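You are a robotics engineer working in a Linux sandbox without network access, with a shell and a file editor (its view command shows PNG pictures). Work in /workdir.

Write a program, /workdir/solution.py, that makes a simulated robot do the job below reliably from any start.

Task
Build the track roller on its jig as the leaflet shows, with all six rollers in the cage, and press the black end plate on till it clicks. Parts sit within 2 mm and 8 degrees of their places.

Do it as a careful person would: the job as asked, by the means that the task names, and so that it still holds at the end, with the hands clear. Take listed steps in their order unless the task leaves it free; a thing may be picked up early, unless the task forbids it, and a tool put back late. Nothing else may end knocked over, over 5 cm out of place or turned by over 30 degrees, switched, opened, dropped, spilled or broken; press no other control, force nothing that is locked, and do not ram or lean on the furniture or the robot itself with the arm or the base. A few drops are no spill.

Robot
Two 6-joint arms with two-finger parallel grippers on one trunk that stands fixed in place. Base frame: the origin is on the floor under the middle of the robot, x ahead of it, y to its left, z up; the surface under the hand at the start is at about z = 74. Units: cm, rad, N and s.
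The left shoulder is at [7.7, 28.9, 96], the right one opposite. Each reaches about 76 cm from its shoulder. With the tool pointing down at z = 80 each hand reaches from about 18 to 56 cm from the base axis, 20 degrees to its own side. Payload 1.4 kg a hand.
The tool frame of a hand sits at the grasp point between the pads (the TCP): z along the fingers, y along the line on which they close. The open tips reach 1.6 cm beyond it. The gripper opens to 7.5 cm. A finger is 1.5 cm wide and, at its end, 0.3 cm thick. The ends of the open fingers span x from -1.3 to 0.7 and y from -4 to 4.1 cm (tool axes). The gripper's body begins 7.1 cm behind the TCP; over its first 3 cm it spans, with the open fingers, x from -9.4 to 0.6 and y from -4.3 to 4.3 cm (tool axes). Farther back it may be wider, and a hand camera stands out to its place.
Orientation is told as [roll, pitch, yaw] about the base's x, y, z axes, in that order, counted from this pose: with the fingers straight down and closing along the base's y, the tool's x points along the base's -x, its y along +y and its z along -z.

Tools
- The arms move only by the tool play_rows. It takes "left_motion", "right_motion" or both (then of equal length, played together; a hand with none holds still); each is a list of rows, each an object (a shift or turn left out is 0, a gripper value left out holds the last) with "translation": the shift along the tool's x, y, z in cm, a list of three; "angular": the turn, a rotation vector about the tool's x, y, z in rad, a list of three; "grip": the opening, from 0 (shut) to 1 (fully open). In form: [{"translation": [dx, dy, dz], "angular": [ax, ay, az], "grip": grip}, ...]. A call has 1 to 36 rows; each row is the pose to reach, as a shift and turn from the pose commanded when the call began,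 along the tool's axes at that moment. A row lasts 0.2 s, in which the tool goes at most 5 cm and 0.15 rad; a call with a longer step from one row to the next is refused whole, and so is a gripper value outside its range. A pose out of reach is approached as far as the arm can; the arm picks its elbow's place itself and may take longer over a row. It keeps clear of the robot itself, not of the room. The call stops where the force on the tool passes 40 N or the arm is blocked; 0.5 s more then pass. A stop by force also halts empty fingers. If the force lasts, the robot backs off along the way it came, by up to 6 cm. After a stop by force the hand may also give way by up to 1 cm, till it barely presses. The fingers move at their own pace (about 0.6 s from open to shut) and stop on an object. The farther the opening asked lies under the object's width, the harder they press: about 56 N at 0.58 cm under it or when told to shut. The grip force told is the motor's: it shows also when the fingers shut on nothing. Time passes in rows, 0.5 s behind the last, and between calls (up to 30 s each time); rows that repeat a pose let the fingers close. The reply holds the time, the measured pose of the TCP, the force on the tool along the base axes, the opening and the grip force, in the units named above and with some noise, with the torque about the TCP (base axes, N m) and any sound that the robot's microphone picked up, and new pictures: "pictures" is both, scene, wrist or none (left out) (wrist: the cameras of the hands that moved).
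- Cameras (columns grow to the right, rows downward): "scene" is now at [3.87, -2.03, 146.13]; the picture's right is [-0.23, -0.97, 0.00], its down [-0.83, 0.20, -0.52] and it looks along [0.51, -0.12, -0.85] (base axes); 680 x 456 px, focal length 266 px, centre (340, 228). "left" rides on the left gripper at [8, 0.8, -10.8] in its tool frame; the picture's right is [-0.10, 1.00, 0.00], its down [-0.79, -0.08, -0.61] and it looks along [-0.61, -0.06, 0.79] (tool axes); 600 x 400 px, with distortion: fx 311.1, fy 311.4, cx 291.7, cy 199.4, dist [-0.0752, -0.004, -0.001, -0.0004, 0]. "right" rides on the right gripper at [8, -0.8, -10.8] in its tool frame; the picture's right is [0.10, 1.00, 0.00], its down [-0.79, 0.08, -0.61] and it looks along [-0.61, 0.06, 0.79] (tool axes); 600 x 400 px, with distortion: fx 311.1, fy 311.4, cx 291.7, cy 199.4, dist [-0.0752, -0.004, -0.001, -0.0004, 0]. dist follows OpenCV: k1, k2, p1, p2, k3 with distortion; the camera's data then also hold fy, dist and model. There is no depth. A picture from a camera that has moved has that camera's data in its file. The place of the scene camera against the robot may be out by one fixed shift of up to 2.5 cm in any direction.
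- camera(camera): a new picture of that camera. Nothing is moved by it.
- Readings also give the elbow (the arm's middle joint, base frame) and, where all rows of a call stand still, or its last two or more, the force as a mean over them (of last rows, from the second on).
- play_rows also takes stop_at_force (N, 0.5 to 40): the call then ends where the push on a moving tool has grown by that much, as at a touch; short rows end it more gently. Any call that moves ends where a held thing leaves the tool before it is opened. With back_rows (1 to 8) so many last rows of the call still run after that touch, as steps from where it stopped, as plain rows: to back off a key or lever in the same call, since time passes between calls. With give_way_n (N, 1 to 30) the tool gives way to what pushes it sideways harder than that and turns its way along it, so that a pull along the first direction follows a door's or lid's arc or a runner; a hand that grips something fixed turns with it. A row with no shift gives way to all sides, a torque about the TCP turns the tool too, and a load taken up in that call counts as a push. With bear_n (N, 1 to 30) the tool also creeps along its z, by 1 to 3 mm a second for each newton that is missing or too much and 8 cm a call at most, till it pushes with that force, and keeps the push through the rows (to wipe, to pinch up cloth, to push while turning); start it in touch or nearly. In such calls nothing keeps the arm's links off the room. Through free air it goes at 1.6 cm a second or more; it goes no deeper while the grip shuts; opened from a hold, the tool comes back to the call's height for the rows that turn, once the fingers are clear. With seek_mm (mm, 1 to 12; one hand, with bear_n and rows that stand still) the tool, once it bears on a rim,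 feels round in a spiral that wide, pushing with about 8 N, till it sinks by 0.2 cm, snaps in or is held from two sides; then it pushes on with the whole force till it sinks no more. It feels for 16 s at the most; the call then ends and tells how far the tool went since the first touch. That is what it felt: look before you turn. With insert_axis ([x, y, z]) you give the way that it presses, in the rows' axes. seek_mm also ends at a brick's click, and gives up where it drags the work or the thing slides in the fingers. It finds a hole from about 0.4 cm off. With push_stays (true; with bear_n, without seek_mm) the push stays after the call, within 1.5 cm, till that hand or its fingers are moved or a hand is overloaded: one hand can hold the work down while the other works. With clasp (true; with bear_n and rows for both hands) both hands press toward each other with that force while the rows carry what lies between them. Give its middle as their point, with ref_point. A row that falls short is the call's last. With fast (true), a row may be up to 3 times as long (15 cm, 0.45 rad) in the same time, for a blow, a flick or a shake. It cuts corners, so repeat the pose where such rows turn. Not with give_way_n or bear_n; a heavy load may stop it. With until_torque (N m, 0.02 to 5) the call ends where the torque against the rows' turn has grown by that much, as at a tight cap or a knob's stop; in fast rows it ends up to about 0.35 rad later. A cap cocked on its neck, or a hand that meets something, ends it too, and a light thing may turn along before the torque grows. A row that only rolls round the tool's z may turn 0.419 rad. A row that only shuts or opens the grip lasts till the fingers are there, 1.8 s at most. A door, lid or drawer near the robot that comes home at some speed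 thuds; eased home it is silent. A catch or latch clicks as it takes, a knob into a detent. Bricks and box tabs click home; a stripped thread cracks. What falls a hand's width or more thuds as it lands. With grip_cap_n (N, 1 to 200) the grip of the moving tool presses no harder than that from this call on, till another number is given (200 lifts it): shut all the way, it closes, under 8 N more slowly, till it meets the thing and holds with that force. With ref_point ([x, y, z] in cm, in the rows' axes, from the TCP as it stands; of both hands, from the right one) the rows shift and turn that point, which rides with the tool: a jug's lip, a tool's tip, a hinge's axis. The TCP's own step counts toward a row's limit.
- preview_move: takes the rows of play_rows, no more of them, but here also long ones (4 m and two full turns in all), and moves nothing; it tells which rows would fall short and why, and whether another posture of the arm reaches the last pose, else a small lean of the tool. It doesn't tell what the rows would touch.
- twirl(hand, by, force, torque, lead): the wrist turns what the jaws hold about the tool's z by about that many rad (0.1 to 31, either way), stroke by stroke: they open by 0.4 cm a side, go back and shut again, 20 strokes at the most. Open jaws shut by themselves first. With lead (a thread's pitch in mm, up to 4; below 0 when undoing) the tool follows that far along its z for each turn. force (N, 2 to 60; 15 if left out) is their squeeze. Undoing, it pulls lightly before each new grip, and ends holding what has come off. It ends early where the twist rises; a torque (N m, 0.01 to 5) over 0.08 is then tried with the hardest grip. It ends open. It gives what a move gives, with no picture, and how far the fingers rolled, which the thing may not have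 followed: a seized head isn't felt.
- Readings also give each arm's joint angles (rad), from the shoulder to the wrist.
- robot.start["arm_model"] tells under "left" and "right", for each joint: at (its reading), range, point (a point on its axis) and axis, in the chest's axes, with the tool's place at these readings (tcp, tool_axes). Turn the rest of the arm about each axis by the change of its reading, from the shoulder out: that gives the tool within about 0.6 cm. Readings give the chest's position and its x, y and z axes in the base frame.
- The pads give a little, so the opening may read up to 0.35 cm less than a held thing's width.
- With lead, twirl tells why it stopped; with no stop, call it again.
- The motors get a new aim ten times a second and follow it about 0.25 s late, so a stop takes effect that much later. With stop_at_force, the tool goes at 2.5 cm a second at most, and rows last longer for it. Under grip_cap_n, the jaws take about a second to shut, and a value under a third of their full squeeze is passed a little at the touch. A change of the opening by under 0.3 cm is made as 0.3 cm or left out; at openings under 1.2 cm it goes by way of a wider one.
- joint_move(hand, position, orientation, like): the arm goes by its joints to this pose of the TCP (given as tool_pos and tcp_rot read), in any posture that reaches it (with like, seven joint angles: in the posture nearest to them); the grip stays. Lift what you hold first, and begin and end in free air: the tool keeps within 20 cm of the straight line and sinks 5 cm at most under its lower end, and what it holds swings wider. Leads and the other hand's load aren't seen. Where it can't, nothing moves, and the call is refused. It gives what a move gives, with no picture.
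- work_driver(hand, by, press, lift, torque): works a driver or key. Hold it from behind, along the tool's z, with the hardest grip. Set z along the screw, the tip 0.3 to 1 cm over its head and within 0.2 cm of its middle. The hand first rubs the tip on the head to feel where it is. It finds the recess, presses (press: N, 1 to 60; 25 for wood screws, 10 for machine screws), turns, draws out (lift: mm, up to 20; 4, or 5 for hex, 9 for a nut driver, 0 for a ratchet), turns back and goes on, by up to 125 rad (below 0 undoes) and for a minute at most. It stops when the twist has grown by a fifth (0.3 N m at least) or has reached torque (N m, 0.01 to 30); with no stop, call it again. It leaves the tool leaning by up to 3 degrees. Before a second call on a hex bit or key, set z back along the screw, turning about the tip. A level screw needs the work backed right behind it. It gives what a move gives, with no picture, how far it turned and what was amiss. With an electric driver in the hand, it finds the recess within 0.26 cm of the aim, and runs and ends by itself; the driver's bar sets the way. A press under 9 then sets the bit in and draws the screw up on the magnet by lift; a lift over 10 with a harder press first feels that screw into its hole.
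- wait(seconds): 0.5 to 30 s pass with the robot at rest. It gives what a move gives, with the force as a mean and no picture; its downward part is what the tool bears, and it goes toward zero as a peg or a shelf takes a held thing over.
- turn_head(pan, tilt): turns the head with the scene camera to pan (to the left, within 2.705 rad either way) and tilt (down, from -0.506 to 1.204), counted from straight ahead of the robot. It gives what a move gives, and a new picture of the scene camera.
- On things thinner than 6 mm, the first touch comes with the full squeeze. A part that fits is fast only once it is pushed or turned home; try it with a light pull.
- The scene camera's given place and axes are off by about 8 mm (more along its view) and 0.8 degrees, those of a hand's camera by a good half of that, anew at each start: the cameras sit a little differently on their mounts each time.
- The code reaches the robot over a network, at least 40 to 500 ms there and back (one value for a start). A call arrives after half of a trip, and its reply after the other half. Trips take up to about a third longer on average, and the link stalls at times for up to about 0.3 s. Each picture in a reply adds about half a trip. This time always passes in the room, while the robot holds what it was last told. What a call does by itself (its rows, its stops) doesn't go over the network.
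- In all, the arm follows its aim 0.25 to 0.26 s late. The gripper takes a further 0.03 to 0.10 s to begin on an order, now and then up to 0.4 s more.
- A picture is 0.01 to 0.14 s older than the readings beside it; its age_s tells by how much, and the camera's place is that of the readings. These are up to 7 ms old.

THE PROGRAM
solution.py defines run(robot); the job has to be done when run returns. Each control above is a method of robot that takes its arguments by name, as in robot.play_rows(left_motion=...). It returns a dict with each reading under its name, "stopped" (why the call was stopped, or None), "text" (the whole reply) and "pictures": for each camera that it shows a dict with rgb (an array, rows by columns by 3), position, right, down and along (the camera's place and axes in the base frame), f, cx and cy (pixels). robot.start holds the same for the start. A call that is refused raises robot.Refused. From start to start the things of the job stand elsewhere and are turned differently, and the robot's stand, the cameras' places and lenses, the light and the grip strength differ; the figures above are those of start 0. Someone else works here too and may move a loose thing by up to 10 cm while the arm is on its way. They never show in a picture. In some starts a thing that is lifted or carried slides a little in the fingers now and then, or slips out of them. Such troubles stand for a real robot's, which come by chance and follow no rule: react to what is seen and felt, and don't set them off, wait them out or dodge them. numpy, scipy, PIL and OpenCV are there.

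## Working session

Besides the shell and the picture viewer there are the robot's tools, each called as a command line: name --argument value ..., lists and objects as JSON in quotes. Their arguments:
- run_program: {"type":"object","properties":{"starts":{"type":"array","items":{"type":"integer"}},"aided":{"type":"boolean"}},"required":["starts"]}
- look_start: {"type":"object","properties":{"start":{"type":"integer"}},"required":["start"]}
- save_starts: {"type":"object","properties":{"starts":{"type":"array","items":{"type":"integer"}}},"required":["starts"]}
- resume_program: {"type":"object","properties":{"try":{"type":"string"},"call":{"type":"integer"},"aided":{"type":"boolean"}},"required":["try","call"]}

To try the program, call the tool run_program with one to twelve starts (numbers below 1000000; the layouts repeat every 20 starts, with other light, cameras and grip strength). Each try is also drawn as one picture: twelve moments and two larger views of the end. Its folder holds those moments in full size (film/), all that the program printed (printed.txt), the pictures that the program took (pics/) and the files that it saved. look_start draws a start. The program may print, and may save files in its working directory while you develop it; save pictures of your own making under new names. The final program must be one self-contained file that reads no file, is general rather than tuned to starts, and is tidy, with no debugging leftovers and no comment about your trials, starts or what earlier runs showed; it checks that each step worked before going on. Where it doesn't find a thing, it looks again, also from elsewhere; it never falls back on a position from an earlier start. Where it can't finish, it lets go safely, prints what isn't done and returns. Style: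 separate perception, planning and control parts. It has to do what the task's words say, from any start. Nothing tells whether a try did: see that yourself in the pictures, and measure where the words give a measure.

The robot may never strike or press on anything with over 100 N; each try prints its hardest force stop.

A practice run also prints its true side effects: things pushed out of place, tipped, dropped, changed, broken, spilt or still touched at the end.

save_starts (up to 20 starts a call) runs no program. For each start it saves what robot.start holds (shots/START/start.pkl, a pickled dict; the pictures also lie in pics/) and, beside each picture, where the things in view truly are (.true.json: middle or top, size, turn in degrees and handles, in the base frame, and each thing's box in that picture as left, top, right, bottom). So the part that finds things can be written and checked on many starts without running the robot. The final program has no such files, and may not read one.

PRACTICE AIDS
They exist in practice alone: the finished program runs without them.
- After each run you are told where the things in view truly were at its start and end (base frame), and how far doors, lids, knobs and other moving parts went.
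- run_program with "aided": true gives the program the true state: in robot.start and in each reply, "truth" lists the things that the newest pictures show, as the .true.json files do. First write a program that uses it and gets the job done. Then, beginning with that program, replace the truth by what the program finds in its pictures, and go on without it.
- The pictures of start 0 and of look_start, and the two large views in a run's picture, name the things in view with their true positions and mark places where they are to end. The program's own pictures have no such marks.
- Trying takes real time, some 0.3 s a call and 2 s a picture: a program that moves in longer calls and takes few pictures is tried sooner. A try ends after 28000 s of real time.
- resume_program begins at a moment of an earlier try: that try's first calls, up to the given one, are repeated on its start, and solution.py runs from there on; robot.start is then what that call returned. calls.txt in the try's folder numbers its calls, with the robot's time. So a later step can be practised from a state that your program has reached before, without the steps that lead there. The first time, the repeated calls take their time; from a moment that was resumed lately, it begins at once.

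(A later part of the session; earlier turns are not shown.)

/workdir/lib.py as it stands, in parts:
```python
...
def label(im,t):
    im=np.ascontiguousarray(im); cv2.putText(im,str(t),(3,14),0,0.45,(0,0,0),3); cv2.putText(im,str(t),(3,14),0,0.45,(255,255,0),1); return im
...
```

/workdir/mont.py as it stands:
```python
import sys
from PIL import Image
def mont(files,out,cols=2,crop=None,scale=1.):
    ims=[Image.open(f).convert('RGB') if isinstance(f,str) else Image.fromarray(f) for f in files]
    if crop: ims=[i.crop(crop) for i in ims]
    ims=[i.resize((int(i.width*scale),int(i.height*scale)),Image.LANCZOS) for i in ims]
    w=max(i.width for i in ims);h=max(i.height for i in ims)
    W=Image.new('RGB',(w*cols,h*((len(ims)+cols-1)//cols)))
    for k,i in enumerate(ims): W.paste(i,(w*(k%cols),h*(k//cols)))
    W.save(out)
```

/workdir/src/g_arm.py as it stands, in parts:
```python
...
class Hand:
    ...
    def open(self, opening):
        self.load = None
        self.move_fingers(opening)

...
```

run_program --starts '[2204,2201,2202,2205,2207,2208,2209,2210,2211,2215,2216,2219]'

```text
start 2204: the program ran to its end; ended at 1230 s after 478 calls; force stops 0; side effects: none; picture: runs/051_start2204/film.png
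truly, at the start (base frame, cm): flanged inner race middle [44.1, -28.2, 75.8], turned -156.0 degrees; brass cage middle [42.4, 4.7, 74.9], turned 153.0 degrees; steel tyre middle [33.3, 3.5, 75.2], turned 74.0 degrees; bearing roller middle [51.2, -17.0, 75.0], turned 131.0 degrees; bearing roller middle [32.1, -27.2, 75.0], turned -135.0 degrees; bearing roller middle [50.4, -0.2, 75.0], turned 174.0 degrees; bearing roller middle [46.1, -20.5, 75.0], turned 173.0 degrees; bearing roller middle [24.6, 0.1, 75.0], turned -124.0 degrees; black end plate middle [45.3, -13.0, 74.4], turned -12.0 degrees; roller block middle [32.3, -20.0, 74.6], turned -90.0 degrees; green steel type middle [34.9, -35.3, 77.0], turned -90.0 degrees; purple steel type middle [39.7, -35.3, 77.0], turned -90.0 degrees; red steel type middle [34.9, -39.7, 77.0], turned 0.0 degrees; type block middle [37.3, -37.5, 75.1], turned -90.0 degrees; white steel type middle [39.7, -39.7, 77.0], turned -180.0 degrees; blue hose plug middle [32.9, 26.4, 74.7], turned -180.0 degrees
truly, at the end (base frame, cm): flanged inner race middle [33.8, -6.5, 77.8], turned -132.0 degrees; brass cage middle [33.8, -6.5, 77.4], turned 150.0 degrees; steel tyre middle [33.8, -6.6, 77.7], turned 54.0 degrees; bearing roller middle [35.2, -5.7, 77.8], turned -122.0 degrees; bearing roller middle [35.2, -7.4, 77.8], turned 110.0 degrees; bearing roller middle [32.3, -5.7, 77.8], turned 44.0 degrees; bearing roller middle [33.8, -4.9, 77.8], turned -30.0 degrees; bearing roller middle [32.3, -7.4, 77.8], turned 166.0 degrees; black end plate middle [33.8, -6.5, 79.3], turned 8.0 degrees; red hose plug middle [28.4, 41.9, 74.7], turned -180.0 degrees; red steel type middle [34.9, -39.7, 77.0], turned 0.0 degrees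; green steel type middle [34.9, -35.3, 77.0], turned -90.0 degrees; white steel type middle [39.7, -39.7, 77.0], turned -180.0 degrees; type block middle [37.3, -37.5, 75.1], turned -90.0 degrees; green hose plug middle [23.9, 28.9, 74.7], turned -180.0 degrees; purple steel type middle [39.7, -35.3, 77.0], turned -90.0 degrees
The track roller is built.

start 2201: the program ran to its end; ended at 1744 s after 566 calls; force stops 0; side effects: none; picture: runs/051_start2201/film.png
truly, at the start (base frame, cm): flanged inner race middle [32.2, 5.3, 75.8], turned -36.0 degrees; brass cage middle [52.5, -11.0, 74.9], turned 32.0 degrees; steel tyre middle [47.8, 15.3, 75.2], turned -150.0 degrees; bearing roller middle [51.0, -3.3, 75.0], turned 135.0 degrees; bearing roller middle [33.4, -10.2, 75.0], turned -81.0 degrees; bearing roller middle [41.2, 7.7, 75.0], turned -9.0 degrees; bearing roller middle [54.6, -2.2, 75.0], turned 38.0 degrees; bearing roller middle [28.4, 15.5, 75.0], turned -64.0 degrees; bearing roller middle [50.3, -22.9, 75.0], turned -50.0 degrees; black end plate middle [29.9, -19.7, 74.4], turned -41.0 degrees; roller block middle [42.3, -15.0, 74.6], turned -90.0 degrees; green steel type middle [44.9, -30.3, 77.0], turned -90.0 degrees; red steel type middle [44.9, -34.7, 77.0], turned 0.0 degrees; purple steel type middle [49.7, -30.3, 77.0], turned -90.0 degrees; type block middle [47.3, -32.5, 75.1], turned -90.0 degrees; white steel type middle [49.7, -34.7, 77.0], turned -180.0 degrees
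truly, at the end (base frame, cm): flanged inner race middle [43.8, -1.5, 77.8], turned -137.0 degrees; brass cage middle [43.8, -1.4, 77.4], turned 29.0 degrees; steel tyre middle [43.8, -1.4, 77.7], turned 163.0 degrees; bearing roller middle [42.3, -2.3, 77.8], turned 4.0 degrees; bearing roller middle [43.8, -3.1, 77.8], turned 69.0 degrees; bearing roller middle [45.3, -2.3, 77.8], turned 162.0 degrees; bearing roller middle [42.3, -0.6, 77.8], turned -83.0 degrees; bearing roller middle [43.8, 0.3, 77.8], turned 115.0 degrees; black end plate middle [43.8, -1.5, 79.3], turned -171.0 degrees; red hose plug middle [38.4, 46.9, 74.7], turned -180.0 degrees; green hose plug middle [33.9, 33.9, 74.7], turned -180.0 degrees; red steel type middle [44.9, -34.7, 77.0], turned 0.0 degrees; blue steel type middle [44.9, -61.3, 77.0], turned 0.0 degrees; green steel type middle [44.9, -30.3, 77.0], turned -90.0 degrees; yellow hose plug middle [47.4, 44.9, 74.7], turned -180.0 degrees; blue hose plug middle [42.9, 31.4, 74.7], turned -180.0 degrees
The track roller is built.

start 2202: the program ran to its end; ended at 1159 s after 430 calls; force stops 0; side effects: none; picture: runs/051_start2202/film.png
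truly, at the start (base frame, cm): flanged inner race middle [23.1, -4.2, 75.8], turned 9.0 degrees; brass cage middle [27.1, 9.2, 74.9], turned 0.0 degrees; steel tyre middle [43.6, 14.6, 75.2], turned -7.0 degrees; bearing roller middle [50.3, 5.2, 75.0], turned -9.0 degrees; bearing roller middle [46.6, -4.9, 75.0], turned 47.0 degrees; bearing roller middle [45.8, -12.5, 75.0], turned 32.0 degrees; bearing roller middle [38.8, 5.4, 74.6], turned -12.0 degrees; bearing roller middle [40.1, -20.6, 75.0], turned 65.0 degrees; bearing roller middle [44.1, -23.7, 75.0], turned 18.0 degrees; black end plate middle [44.7, 1.2, 74.4], turned -108.0 degrees; green steel type middle [34.9, -30.3, 77.0], turned -90.0 degrees; roller block middle [32.3, -15.0, 74.6], turned -90.0 degrees; purple steel type middle [39.7, -30.3, 77.0], turned -90.0 degrees; red steel type middle [34.9, -34.7, 77.0], turned 0.0 degrees; type block middle [37.3, -32.5, 75.1], turned -90.0 degrees; white steel type middle [39.7, -34.7, 77.0], turned -180.0 degrees
truly, at the end (base frame, cm): flanged inner race middle [33.8, -1.5, 77.8], turned -63.0 degrees; steel tyre middle [33.9, -1.5, 77.7], turned -39.0 degrees; black end plate middle [33.8, -1.5, 79.3], turned -118.0 degrees; red hose plug middle [28.4, 46.9, 74.7], turned -180.0 degrees; green hose plug middle [23.9, 33.9, 74.7], turned -180.0 degrees; red steel type middle [34.9, -34.7, 77.0], turned 0.0 degrees; blue steel type middle [34.9, -61.3, 77.0], turned 0.0 degrees; yellow hose plug middle [37.4, 44.9, 74.7], turned -180.0 degrees; green steel type middle [34.9, -30.3, 77.0], turned -90.0 degrees; white steel type middle [39.7, -34.7, 77.0], turned -180.0 degrees; orange steel type middle [34.9, -65.7, 77.0], turned -90.0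 degrees; blue hose plug middle [32.9, 31.4, 74.7], turned -180.0 degrees; yellow steel type middle [39.7, -61.3, 77.0], turned -90.0 degrees; type block middle [37.3, -32.5, 75.1], turned -90.0 degrees; type block middle [37.3, -63.5, 75.1], turned -90.0 degrees; purple steel type middle [39.7, -30.3, 77.0], turned -90.0 degrees
The track roller is built.

start 2205: the program ran to its end; ended at 1322 s after 507 calls; force stops 0; side effects: none; picture: runs/051_start2205/film.png
truly, at the start (base frame, cm): flanged inner race middle [29.8, 15.5, 75.8], turned 60.0 degrees; brass cage middle [51.2, 12.9, 74.9], turned 57.0 degrees; steel tyre middle [39.9, 27.2, 75.2], turned -58.0 degrees; bearing roller middle [26.6, -2.7, 75.0], turned 120.0 degrees; bearing roller middle [26.1, 7.1, 75.0], turned -175.0 degrees; bearing roller middle [59.1, -4.8, 75.0], turned 134.0 degrees; bearing roller middle [57.8, -10.6, 75.0], turned -77.0 degrees; bearing roller middle [50.5, -4.7, 75.0], turned -139.0 degrees; bearing roller middle [41.1, 17.6, 75.0], turned 157.0 degrees; black end plate middle [51.0, 2.3, 74.4], turned 7.0 degrees; green hose plug middle [33.9, 38.9, 74.7], turned -180.0 degrees; red steel type middle [44.9, -29.7, 77.0], turned 0.0 degrees; blue hose plug middle [42.9, 36.4, 74.7], turned -180.0 degrees; blue steel type middle [44.9, -56.3, 77.0], turned 0.0 degrees; green steel type middle [44.9, -25.3, 77.0], turned -90.0 degrees; white steel type middle [49.7, -29.7, 77.0], turned -180.0 degrees
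truly, at the end (base frame, cm): flanged inner race middle [43.8, 3.5, 77.8], turned 131.0 degrees; steel tyre middle [43.8, 3.5, 77.7], turned -5.0 degrees; black end plate middle [43.8, 3.5, 79.3], turned -32.0 degrees; green hose plug middle [33.9, 38.9, 74.7], turned -180.0 degrees; red hose plug middle [38.4, 51.9, 74.7], turned -180.0 degrees; blue steel type middle [44.9, -56.3, 77.0], turned 0.0 degrees; orange steel type middle [44.9, -60.7, 77.0], turned -90.0 degrees; blue hose plug middle [42.9, 36.4, 74.7], turned -180.0 degrees; yellow hose plug middle [47.4, 49.9, 74.7], turned -180.0 degrees; red steel type middle [44.9, -29.7, 77.0], turned 0.0 degrees; type block middle [47.3, -58.5, 75.1], turned -90.0 degrees; yellow steel type middle [49.7, -56.3, 77.0], turned -90.0 degrees; green steel type middle [44.9, -25.3, 77.0], turned -90.0 degrees; white steel type middle [49.7, -29.7, 77.0], turned -180.0 degrees; type block middle [47.3, -27.5, 75.1], turned -90.0 degrees; brass wedge middle [55.8, -48.0, 77.2], turned -90.0 degrees
The track roller is built.

start 2207: the program ran to its end; ended at 1323 s after 512 calls; force stops 0; side effects: none; picture: runs/051_start2207/film.png
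truly, at the start (base frame, cm): flanged inner race middle [30.6, 2.8, 75.8], turned -67.0 degrees; brass cage middle [32.7, 14.1, 74.9], turned -91.0 degrees; steel tyre middle [44.4, 26.5, 75.2], turned -64.0 degrees; bearing roller middle [37.6, 6.3, 75.8], turned -151.0 degrees; bearing roller middle [42.0, 2.2, 75.8], turned -124.0 degrees; bearing roller middle [23.6, 12.9, 75.0], turned -15.0 degrees; bearing roller middle [48.9, -17.1, 75.0], turned 110.0 degrees; bearing roller middle [44.1, 8.3, 75.0], turned 52.0 degrees; bearing roller middle [52.5, -0.2, 75.0], turned 156.0 degrees; black end plate middle [50.1, -7.3, 74.4], turned -59.0 degrees; roller block middle [37.3, -10.0, 74.6], turned -90.0 degrees; green steel type middle [39.9, -25.3, 77.0], turned -90.0 degrees; purple steel type middle [44.7, -25.3, 77.0], turned -90.0 degrees; red steel type middle [39.9, -29.7, 77.0], turned 0.0 degrees; type block middle [42.3, -27.5, 75.1], turned -90.0 degrees; white steel type middle [44.7, -29.7, 77.0], turned -180.0 degrees
truly, at the end (base frame, cm): flanged inner race middle [38.8, 3.5, 77.8], turned 160.0 degrees; brass cage middle [38.8, 3.6, 77.4], turned -93.0 degrees; steel tyre middle [38.9, 3.5, 77.7], turned -37.0 degrees; bearing roller middle [40.4, 4.4, 77.8], turned 7.0 degrees; bearing roller middle [40.4, 2.6, 77.8], turned -82.0 degrees; black end plate middle [38.8, 3.5, 79.3], turned -39.0 degrees; green hose plug middle [28.9, 38.9, 74.7], turned -180.0 degrees; red hose plug middle [33.4, 51.9, 74.7], turned -180.0 degrees; blue steel type middle [39.9, -56.3, 77.0], turned 0.0 degrees; orange steel type middle [39.9, -60.7, 77.0], turned -90.0 degrees; blue hose plug middle [37.9, 36.4, 74.7], turned -180.0 degrees; red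 steel type middle [39.9, -29.7, 77.0], turned 0.0 degrees; yellow hose plug middle [42.4, 49.9, 74.7], turned -180.0 degrees; yellow steel type middle [44.7, -56.3, 77.0], turned -90.0 degrees; type block middle [42.3, -58.5, 75.1], turned -90.0 degrees; green steel type middle [39.9, -25.3, 77.0], turned -90.0 degrees
The track roller is built.

start 2208: the program ran to its end; ended at 1245 s after 495 calls; force stops 0; side effects: none; picture: runs/051_start2208/film.png
truly, at the start (base frame, cm): flanged inner race middle [46.5, 6.4, 75.8], turned 95.0 degrees; brass cage middle [26.0, -10.4, 74.9], turned 97.0 degrees; steel tyre middle [39.4, 17.4, 75.2], turned 73.0 degrees; bearing roller middle [35.9, -13.4, 74.6], turned -180.0 degrees; bearing roller middle [21.6, -3.5, 75.0], turned 96.0 degrees; bearing roller middle [49.5, -7.6, 75.0], turned 97.0 degrees; bearing roller middle [25.8, -3.8, 75.0], turned -120.0 degrees; bearing roller middle [45.8, -23.9, 75.0], turned 104.0 degrees; bearing roller middle [56.2, -11.5, 75.0], turned -179.0 degrees; black end plate middle [25.1, -23.2, 74.4], turned -53.0 degrees; blue hose plug middle [37.9, 26.4, 74.7], turned -180.0 degrees; green hose plug middle [28.9, 28.9, 74.7], turned -180.0 degrees; roller block middle [37.3, -20.0, 74.6], turned -90.0 degrees; yellow hose plug middle [42.4, 39.9, 74.7], turned -180.0 degrees; red hose plug middle [33.4, 41.9, 74.7], turned -180.0 degrees; green steel type middle [39.9, -35.3, 77.0], turned -90.0 degrees
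truly, at the end (base frame, cm): flanged inner race middle [38.8, -6.5, 77.8], turned 77.0 degrees; brass cage middle [38.8, -6.5, 77.4], turned 149.0 degrees; steel tyre middle [38.7, -6.5, 77.7], turned 42.0 degrees; bearing roller middle [40.2, -7.3, 77.8], turned 146.0 degrees; bearing roller middle [38.7, -8.1, 77.8], turned 96.0 degrees; black end plate middle [38.8, -6.5, 79.3], turned -93.0 degrees; red hose plug middle [33.4, 41.9, 74.7], turned -180.0 degrees; red steel type middle [39.9, -39.7, 77.0], turned 0.0 degrees; green hose plug middle [28.9, 28.9, 74.7], turned -180.0 degrees; green steel type middle [39.9, -35.3, 77.0], turned -90.0 degrees; yellow hose plug middle [42.4, 39.9, 74.7], turned -180.0 degrees; white steel type middle [44.7, -39.7, 77.0], turned -180.0 degrees; blue steel type middle [39.9, -66.3, 77.0], turned 0.0 degrees; type block middle [42.3, -37.5, 75.1], turned -90.0 degrees; purple steel type middle [44.7, -35.3, 77.0], turned -90.0 degrees; blue hose plug middle [37.9, 26.4, 74.7], turned -180.0 degrees
The track roller is built.

start 2209: the program ran to its end; ended at 1209 s after 460 calls; force stops 0; side effects: none; picture: runs/051_start2209/film.png
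truly, at the start (base frame, cm): flanged inner race middle [52.8, 0.4, 75.8], turned 129.0 degrees; brass cage middle [49.6, -15.6, 74.9], turned 103.0 degrees; steel tyre middle [38.5, 20.7, 75.2], turned -88.0 degrees; bearing roller middle [30.0, -3.4, 75.0], turned -131.0 degrees; bearing roller middle [29.8, -8.2, 75.0], turned 82.0 degrees; bearing roller middle [39.0, 11.6, 75.0], turned 146.0 degrees; bearing roller middle [42.9, 8.8, 75.0], turned 87.0 degrees; bearing roller middle [40.9, 5.1, 75.0], turned -150.0 degrees; bearing roller middle [24.2, -11.8, 75.0], turned -11.0 degrees; black end plate middle [24.1, -1.8, 74.4], turned -117.0 degrees; roller block middle [37.3, -15.0, 74.6], turned -90.0 degrees; green steel type middle [39.9, -30.3, 77.0], turned -90.0 degrees; purple steel type middle [44.7, -30.3, 77.0], turned -90.0 degrees; red steel type middle [39.9, -34.7, 77.0], turned 0.0 degrees; type block middle [42.3, -32.5, 75.1], turned -90.0 degrees; white steel type middle [44.7, -34.7, 77.0], turned -180.0 degrees
truly, at the end (base frame, cm): flanged inner race middle [38.8, -1.5, 77.8], turned 119.0 degrees; steel tyre middle [38.9, -1.5, 77.7], turned -68.0 degrees; black end plate middle [38.8, -1.5, 79.3], turned -57.0 degrees; red hose plug middle [33.4, 46.9, 74.7], turned -180.0 degrees; green hose plug middle [28.9, 33.9, 74.7], turned -180.0 degrees; red steel type middle [39.9, -34.7, 77.0], turned 0.0 degrees; blue steel type middle [39.9, -61.3, 77.0], turned 0.0 degrees; yellow hose plug middle [42.4, 44.9, 74.7], turned -180.0 degrees; green steel type middle [39.9, -30.3, 77.0], turned -90.0 degrees; blue hose plug middle [37.9, 31.4, 74.7], turned -180.0 degrees; orange steel type middle [39.9, -65.7, 77.0], turned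 -90.0 degrees; white steel type middle [44.7, -34.7, 77.0], turned -180.0 degrees; type block middle [42.3, -32.5, 75.1], turned -90.0 degrees; yellow steel type middle [44.7, -61.3, 77.0], turned -90.0 degrees; type block middle [42.3, -63.5, 75.1], turned -90.0 degrees; purple steel type middle [44.7, -30.3, 77.0], turned -90.0 degrees
The track roller is built.

start 2210: the program ran to its end; ended at 1219 s after 483 calls; force stops 0; side effects: none; picture: runs/051_start2210/film.png
truly, at the start (base frame, cm): flanged inner race middle [56.7, 12.2, 75.8], turned 175.0 degrees; brass cage middle [30.5, 23.9, 74.9], turned -51.0 degrees; steel tyre middle [49.8, 21.0, 75.2], turned -103.0 degrees; bearing roller middle [26.3, 10.5, 75.0], turned -31.0 degrees; bearing roller middle [41.9, 27.3, 75.0], turned 70.0 degrees; bearing roller middle [39.3, 5.2, 75.8], turned 36.0 degrees; bearing roller middle [35.1, 5.7, 75.0], turned 13.0 degrees; bearing roller middle [37.2, -18.0, 75.0], turned 86.0 degrees; black end plate middle [31.1, -2.8, 74.4], turned -139.0 degrees; roller block middle [42.3, -5.0, 74.6], turned -90.0 degrees; green hose plug middle [33.9, 43.9, 74.7], turned -180.0 degrees; blue hose plug middle [42.9, 41.4, 74.7], turned -180.0 degrees; green steel type middle [44.9, -20.3, 77.0], turned -90.0 degrees; red steel type middle [44.9, -24.7, 77.0], turned 0.0 degrees; purple steel type middle [49.7, -20.3, 77.0], turned -90.0 degrees; type block middle [47.3, -22.5, 75.1], turned -90.0 degrees
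truly, at the end (base frame, cm): flanged inner race middle [43.8, 8.5, 77.8], turned 164.0 degrees; steel tyre middle [43.9, 8.5, 77.7], turned -63.0 degrees; black end plate middle [43.8, 8.5, 79.3], turned -29.0 degrees; green hose plug middle [33.9, 43.9, 74.7], turned -180.0 degrees; red hose plug middle [38.4, 56.9, 74.7], turned -180.0 degrees; blue steel type middle [44.9, -51.3, 77.0], turned 0.0 degrees; blue hose plug middle [42.9, 41.4, 74.7], turned -180.0 degrees; orange steel type middle [44.9, -55.7, 77.0], turned -90.0 degrees; type block middle [47.3, -53.5, 75.1], turned -90.0 degrees; yellow steel type middle [49.7, -51.3, 77.0], turned -90.0 degrees; yellow hose plug middle [47.4, 54.9, 74.7], turned -180.0 degrees; red steel type middle [44.9, -24.7, 77.0], turned 0.0 degrees; brass wedge middle [55.8, -43.0, 77.2], turned -90.0 degrees; green steel type middle [44.9, -20.3, 77.0], turned -90.0 degrees
The track roller is built.

start 2211: the program ran to its end; ended at 1369 s after 477 calls; force stops 0; side effects: none; picture: runs/051_start2211/film.png
truly, at the start (base frame, cm): flanged inner race middle [39.7, 21.0, 75.8], turned -175.0 degrees; brass cage middle [57.7, 30.1, 74.9], turned 154.0 degrees; steel tyre middle [48.8, 26.0, 75.2], turned 170.0 degrees; bearing roller middle [35.6, 6.7, 75.0], turned 14.0 degrees; bearing roller middle [44.2, 5.4, 75.8], turned -28.0 degrees; bearing roller middle [58.5, 17.9, 75.0], turned -153.0 degrees; bearing roller middle [34.1, 10.2, 75.0], turned -95.0 degrees; bearing roller middle [51.2, 15.7, 75.0], turned 144.0 degrees; bearing roller middle [52.9, 8.6, 75.0], turned -52.0 degrees; black end plate middle [53.6, 1.8, 74.4], turned 159.0 degrees; roller block middle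 [42.3, -5.0, 74.6], turned -90.0 degrees; green hose plug middle [33.9, 43.9, 74.7], turned -180.0 degrees; blue hose plug middle [42.9, 41.4, 74.7], turned -180.0 degrees; green steel type middle [44.9, -20.3, 77.0], turned -90.0 degrees; red steel type middle [44.9, -24.7, 77.0], turned 0.0 degrees; purple steel type middle [49.7, -20.3, 77.0], turned -90.0 degrees
truly, at the end (base frame, cm): flanged inner race middle [43.8, 8.5, 77.8], turned 165.0 degrees; steel tyre middle [43.8, 8.5, 77.7], turned 140.0 degrees; black end plate middle [43.8, 8.5, 79.3], turned 149.0 degrees; green hose plug middle [33.9, 43.9, 74.7], turned -180.0 degrees; red hose plug middle [38.4, 56.9, 74.7], turned -180.0 degrees; blue steel type middle [44.9, -51.3, 77.0], turned 0.0 degrees; orange steel type middle [44.9, -55.7, 77.0], turned -90.0 degrees; blue hose plug middle [42.9, 41.4, 74.7], turned -180.0 degrees; type block middle [47.3, -53.5, 75.1], turned -90.0 degrees; yellow steel type middle [49.7, -51.3, 77.0], turned -90.0 degrees; yellow hose plug middle [47.4, 54.9, 74.7], turned -180.0 degrees; red steel type middle [44.9, -24.7, 77.0], turned 0.0 degrees; brass wedge middle [55.8, -43.0, 77.2], turned -90.0 degrees
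The track roller is built.

start 2215: the program ran to its end; ended at 1754 s after 570 calls; force stops 0; side effects: none; picture: runs/051_start2215/film.png
truly, at the start (base frame, cm): flanged inner race middle [31.8, 4.1, 75.8], turned -149.0 degrees; brass cage middle [30.9, 35.7, 74.9], turned 47.0 degrees; steel tyre middle [46.5, 24.4, 75.2], turned 59.0 degrees; bearing roller middle [56.3, -3.5, 75.0], turned -5.0 degrees; bearing roller middle [32.6, -11.4, 75.0], turned -136.0 degrees; bearing roller middle [38.0, 1.7, 75.0], turned 34.0 degrees; bearing roller middle [51.6, 17.5, 75.0], turned 53.0 degrees; bearing roller middle [34.4, 11.1, 75.0], turned 114.0 degrees; bearing roller middle [55.2, 2.8, 75.0], turned -111.0 degrees; black end plate middle [54.4, 10.6, 74.4], turned -43.0 degrees; roller block middle [42.3, -5.0, 74.6], turned -90.0 degrees; green steel type middle [44.9, -20.3, 77.0], turned -90.0 degrees; blue hose plug middle [42.9, 41.4, 74.7], turned -180.0 degrees; green hose plug middle [33.9, 43.9, 74.7], turned -180.0 degrees; red steel type middle [44.9, -24.7, 77.0], turned 0.0 degrees; purple steel type middle [49.7, -20.3, 77.0], turned -90.0 degrees
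truly, at the end (base frame, cm): flanged inner race middle [43.8, 8.5, 77.8], turned -128.0 degrees; steel tyre middle [43.9, 8.5, 77.7], turned 39.0 degrees; black end plate middle [43.8, 8.5, 79.3], turned -53.0 degrees; green hose plug middle [33.9, 43.9, 74.7], turned -180.0 degrees; red hose plug middle [38.4, 56.9, 74.7], turned -180.0 degrees; blue steel type middle [44.9, -51.3, 77.0], turned 0.0 degrees; blue hose plug middle [42.9, 41.4, 74.7], turned -180.0 degrees; orange steel type middle [44.9, -55.7, 77.0], turned -90.0 degrees; type block middle [47.3, -53.5, 75.1], turned -90.0 degrees; yellow hose plug middle [47.4, 54.9, 74.7], turned -180.0 degrees; yellow steel type middle [49.7, -51.3, 77.0], turned -90.0 degrees; red steel type middle [44.9, -24.7, 77.0], turned 0.0 degrees
The track roller is built.

start 2216: the program ran to its end; ended at 1261 s after 469 calls; force stops 0; side effects: none; picture: runs/051_start2216/film.png
truly, at the start (base frame, cm): flanged inner race middle [50.9, -16.1, 75.8], turned 130.0 degrees; brass cage middle [34.2, 15.1, 74.9], turned 10.0 degrees; steel tyre middle [43.9, 13.0, 75.2], turned 124.0 degrees; bearing roller middle [53.3, -27.4, 75.0], turned -141.0 degrees; bearing roller middle [47.6, -2.0, 75.0], turned -66.0 degrees; bearing roller middle [51.9, -7.9, 75.0], turned -13.0 degrees; bearing roller middle [44.0, -21.6, 75.0], turned -65.0 degrees; bearing roller middle [29.0, -6.7, 75.0], turned -69.0 degrees; bearing roller middle [26.8, -10.6, 75.0], turned 87.0 degrees; black end plate middle [52.3, 4.1, 74.4], turned 165.0 degrees; green steel type middle [39.9, -30.3, 77.0], turned -90.0 degrees; roller block middle [37.3, -15.0, 74.6], turned -90.0 degrees; purple steel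 type middle [44.7, -30.3, 77.0], turned -90.0 degrees; red steel type middle [39.9, -34.7, 77.0], turned 0.0 degrees; type block middle [42.3, -32.5, 75.1], turned -90.0 degrees; white steel type middle [44.7, -34.7, 77.0], turned -180.0 degrees
truly, at the end (base frame, cm): flanged inner race middle [38.8, -1.5, 77.8], turned -120.0 degrees; steel tyre middle [38.8, -1.6, 77.7], turned 54.0 degrees; black end plate middle [38.8, -1.5, 79.3], turned 145.0 degrees; red hose plug middle [33.4, 46.9, 74.7], turned -180.0 degrees; green hose plug middle [28.9, 33.9, 74.7], turned -180.0 degrees; red steel type middle [39.9, -34.7, 77.0], turned 0.0 degrees; blue steel type middle [39.9, -61.3, 77.0], turned 0.0 degrees; yellow hose plug middle [42.4, 44.9, 74.7], turned -180.0 degrees; green steel type middle [39.9, -30.3, 77.0], turned -90.0 degrees; blue hose plug middle [37.9, 31.4, 74.7], turned -180.0 degrees; orange steel type middle [39.9, -65.7, 77.0], turned -90.0 degrees; white steel type middle [44.7, -34.7, 77.0], turned -180.0 degrees; yellow steel type middle [44.7, -61.3, 77.0], turned -90.0 degrees; type block middle [42.3, -32.5, 75.1], turned -90.0 degrees; type block middle [42.3, -63.5, 75.1], turned -90.0 degrees; purple steel type middle [44.7, -30.3, 77.0], turned -90.0 degrees
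The track roller is built.

start 2219: the program ran to its end; ended at 1523 s after 596 calls; force stops 0; side effects: none; picture: runs/051_start2219/film.png
truly, at the start (base frame, cm): flanged inner race middle [45.8, 3.8, 75.8], turned 175.0 degrees; brass cage middle [38.8, 26.2, 74.9], turned 38.0 degrees; steel tyre middle [47.0, 15.5, 75.2], turned -109.0 degrees; bearing roller middle [34.8, -24.8, 75.0], turned -79.0 degrees; bearing roller middle [30.4, -22.8, 75.0], turned 147.0 degrees; bearing roller middle [36.6, 1.2, 75.8], turned 172.0 degrees; bearing roller middle [42.1, 9.2, 75.0], turned -37.0 degrees; bearing roller middle [27.7, 3.6, 75.0], turned 37.0 degrees; bearing roller middle [23.7, -0.7, 75.0], turned -164.0 degrees; black end plate middle [44.2, -8.7, 74.4], turned -18.0 degrees; roller block middle [32.3, -15.0, 74.6], turned -90.0 degrees; red hose plug middle [28.4, 46.9, 74.7], turned -180.0 degrees; yellow hose plug middle [37.4, 44.9, 74.7], turned -180.0 degrees; green steel type middle [34.9, -30.3, 77.0], turned -90.0 degrees; green hose plug middle [23.9, 33.9, 74.7], turned -180.0 degrees; purple steel type middle [39.7, -30.3, 77.0], turned -90.0 degrees
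truly, at the end (base frame, cm): flanged inner race middle [33.8, -1.5, 77.8], turned 164.0 degrees; steel tyre middle [33.9, -1.5, 77.7], turned -136.0 degrees; bearing roller middle [33.8, 0.2, 77.8], turned -59.0 degrees; bearing roller middle [35.3, -2.3, 77.8], turned 27.0 degrees; bearing roller middle [32.4, -0.6, 77.8], turned 38.0 degrees; black end plate middle [33.8, -1.5, 79.3], turned 1.0 degrees; red hose plug middle [28.4, 46.9, 74.7], turned -180.0 degrees; red steel type middle [34.9, -34.7, 77.0], turned 0.0 degrees; green hose plug middle [23.9, 33.9, 74.7], turned -180.0 degrees; blue steel type middle [34.9, -61.3, 77.0], turned 0.0 degrees; green steel type middle [34.9, -30.3, 77.0], turned -90.0 degrees; yellow hose plug middle [37.4, 44.9, 74.7], turned -180.0 degrees; white steel type middle [39.7, -34.7, 77.0], turned -180.0 degrees; orange steel type middle [34.9, -65.7, 77.0], turned -90.0 degrees; yellow steel type middle [39.7, -61.3, 77.0], turned -90.0 degrees; type block middle [37.3, -32.5, 75.1], turned -90.0 degrees
The track roller is built.
```

```bash
cd /workdir && cat six.py; python six.py 051; for d in runs/051_*; do echo $d $(grep -c -i "left the tool" $d/calls.txt) $(grep -c -i -E "thud" $d/calls.txt) $(grep -c -i -E "click|snap" $d/calls.txt) $(cat $d/printed.txt); done; sed -n 1,4p runs/051_start2201/calls.txt | cut -c1-250; ls runs/051_start2201 | head
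```

```text
# usage: six.py RUNPREFIX : for unaided runs, the last steep view of the open cage, and the last view of the work
from lib import *
import os,re
AX={0:(43.8,-6.5),1:(43.8,-1.5),2:(33.8,-1.5),3:(33.8,-1.5),4:(33.8,-6.5),5:(43.8,3.5),6:(33.8,-11.5),7:(38.8,3.5),8:(38.8,-6.5),9:(38.8,-1.5),10:(43.8,8.5),11:(43.8,8.5),12:(33.8,8.5),13:(33.8,8.5),14:(48.8,3.5),15:(43.8,8.5),16:(38.8,-1.5),17:(42.6,5.2),18:None,19:(33.8,-1.5)}
ims=[]
for run in sorted(glob.glob('runs/%s*'%sys.argv[1])):
    s=int(run.split('start')[1]); ax=AX[s%20] or tuple(map(float,sys.argv[2:4])); J=upright(np.r_[ax,74],np.pi/4*(s%20==17)); got=[]
    for f in sorted(glob.glob(run+'/pics/*[tT].json'),key=lambda f:-int(os.path.basename(f).split('_')[0])):
        p=json.load(open(f)); P=np.r_[ax,78.5]; e=np.array(p['position']); dist=np.linalg.norm(e-P)
        if not 15<dist<29 or apart(e,P)>0.35*dist: continue
        p['rgb']=np.array(Image.open(f[:-4]+'png').convert('RGB')); v=View(p,stated_pose(p)); c=v.pixels(P)
        if abs(c[0]-292)>50 or not 60<c[1]<190: continue
        fit=sight_jig_roughly(v,J,anywhere=True)
        if fit is None: continue
        v.pose=J@invert(fit.pose)@v.pose; v=View(p,v.pose); c=v.pixels(P); k=311/dist*3.6
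        ring=v.pixels(P+np.array([0,0,1.2])+2.15*spoke(np.arange(24)*np.pi/12)); ring=v.pixels(P+np.multiply.outer([1.6,1.8,2.0],spoke(np.arange(90)*np.pi/45))); dark=1-(v.sample(v.brass,ring)>0.5).mean()
        im=label(draw(p['rgb'],[],box=(*(c-k),*(c+k)),sc=220/2/k),'%d/%s'%(s,os.path.basename(f)[:3]))
        if not got: got.append(im)
        elif dark<0.97: got.insert(0,im); break
    ims+=[cv2.resize(i,(220,220)) for i in (got+got)[:2]]
mont(ims,'a.png',8)
runs/051_start2201 0 0 0 The track roller is built.
runs/051_start2202 0 0 0 The track roller is built.
runs/051_start2204 0 0 0 The track roller is built.
runs/051_start2205 0 0 0 The track roller is built.
runs/051_start2207 0 0 0 The track roller is built.
runs/051_start2208 0 0 0 The track roller is built.
runs/051_start2209 0 0 0 The track roller is built.
runs/051_start2210 0 0 0 The track roller is built.
runs/051_start2211 0 0 0 The track roller is built.
runs/051_start2215 0 0 0 The track roller is built.
runs/051_start2216 0 0 0 The track roller is built.
runs/051_start2219 0 0 0 The track roller is built.
1 4.8 s play_rows
2 10.5 s play_rows
3 12.1 s turn_head
4 15.1 s play_rows
calls.txt
film
film.png
pics
printed.txt
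solution.py
```

View /workdir/a.png

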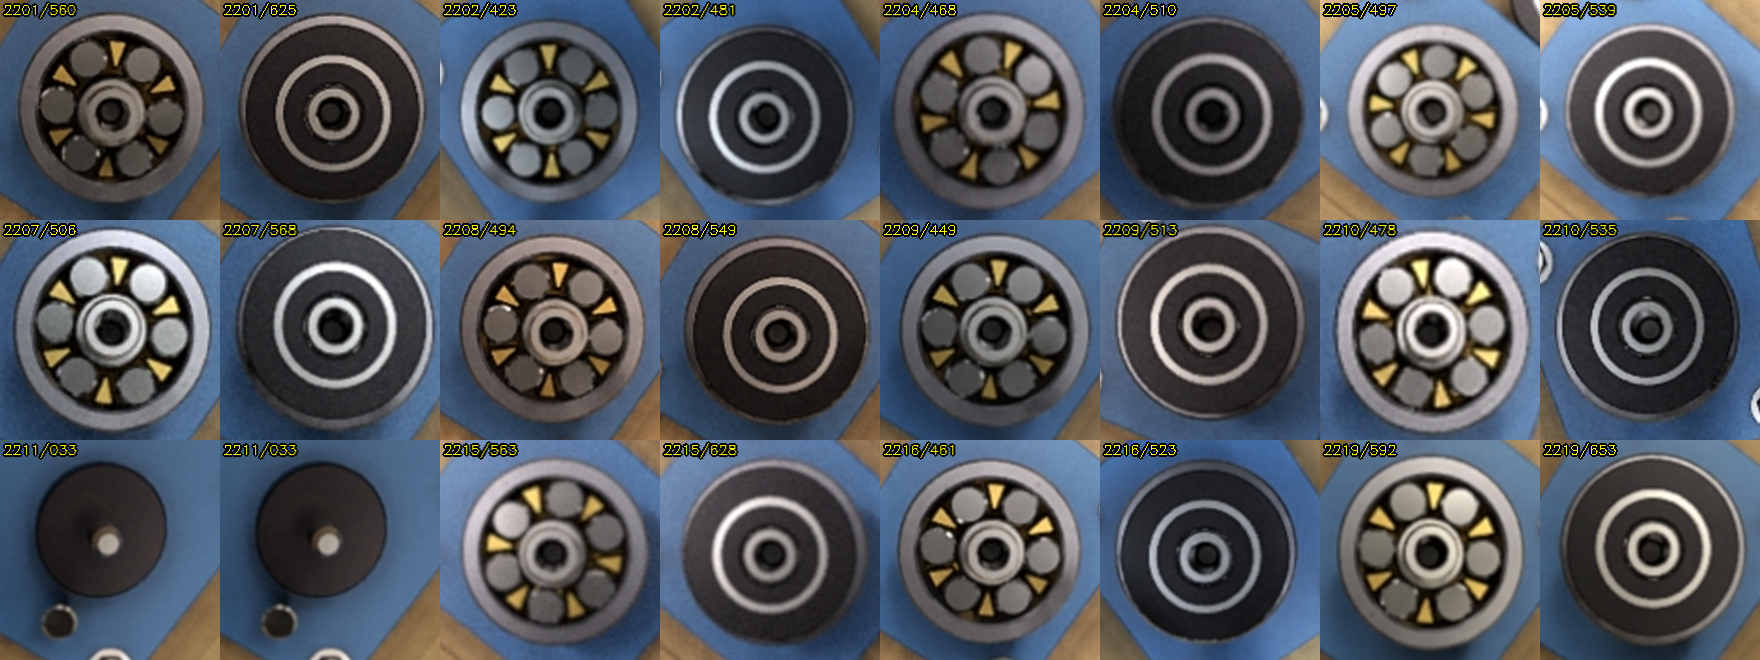

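```bash
cd /workdir && cat > t90.py <<'E'
# contact sheet of a run's pictures: t90.py run from to step
from lib import *
import os
run=glob.glob('runs/%s*'%sys.argv[1])[0]; a,b,st=map(int,sys.argv[2:5])
fs=[f for f in sorted(glob.glob(run+'/pics/*.png')) if a<=int(os.path.basename(f).split('_')[0])<=b][::st]
ims=[label(cv2.resize(np.array(Image.open(f).convert('RGB'))[:400,100:500],(220,220)),os.path.basename(f)[:5]) for f in fs]
print(len(ims)); mont(ims,'a.png',8)
E
ls runs/051_start2211/pics | grep png | tail -32 | tr '\n' ' '; for d in runs/051_*; do echo $d $(ls $d/pics/*.png | wc -l); done; python t90.py 051_start2211 450 560 1
```

```text
374_left.png 377_left.png 387_left.png 391_left.png 396_left.png 400_left.png 403_left.png 407_left.png 409_left.png 420_left.png 425_left.png 429_left.png 432_left.png 435_left.png 440_left.png 444_left.png 446_left.png 452_left.png 457_left.png 467_left.png 471_left.png 475_left.png 479_left.png 484_left.png 488_left.png 491_left.png 494_left.png 498_left.png 500_left.png 508_left.png 512_left.png 530_left.png runs/051_start2201 127
runs/051_start2202 103
runs/051_start2204 115
runs/051_start2205 114
runs/051_start2207 121
runs/051_start2208 117
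runs/051_start2209 108
runs/051_start2210 114
runs/051_start2211 113
runs/051_start2215 137
runs/051_start2216 107
runs/051_start2219 139
15
```

View /workdir/a.png

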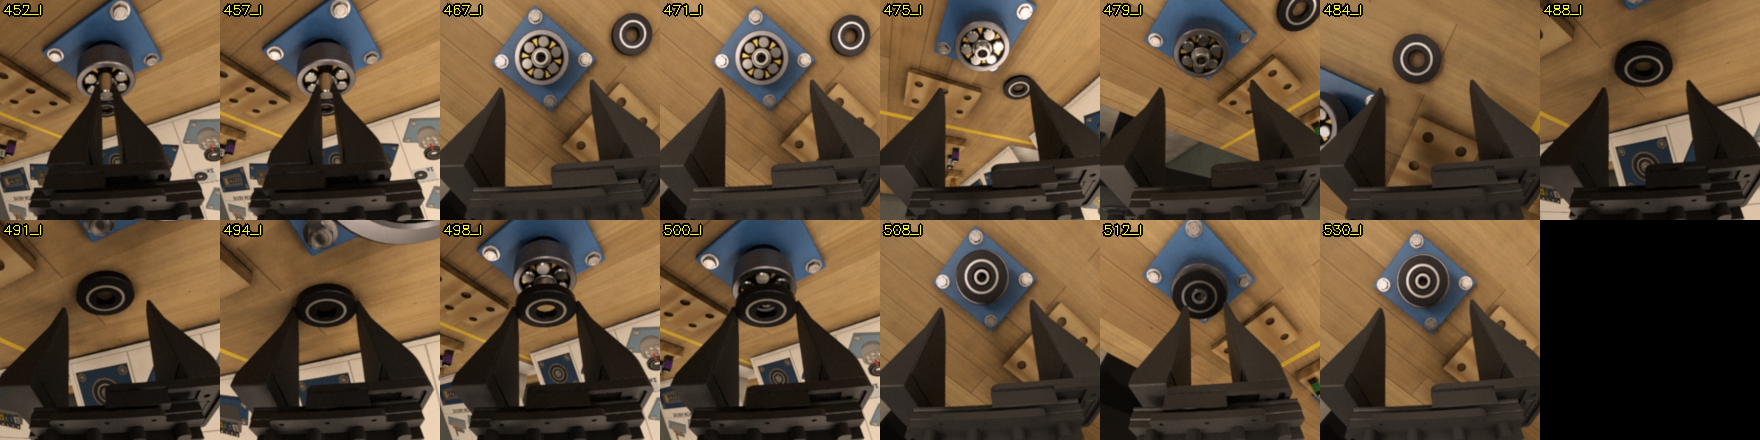

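```bash
cd /workdir && sed -i 's/(220,220)/(150,150)/; s/mont(ims,.a.png.,8)/mont(ims,sys.argv[5] if len(sys.argv)>5 else "a.png",13)/' t90.py && python t90.py 051_start2201 90 700 1 a.png && python t90.py 051_start2215 90 700 1 b.png && python t90.py 051_start2219 90 700 1 c.png
```

```text
103
113
115
```

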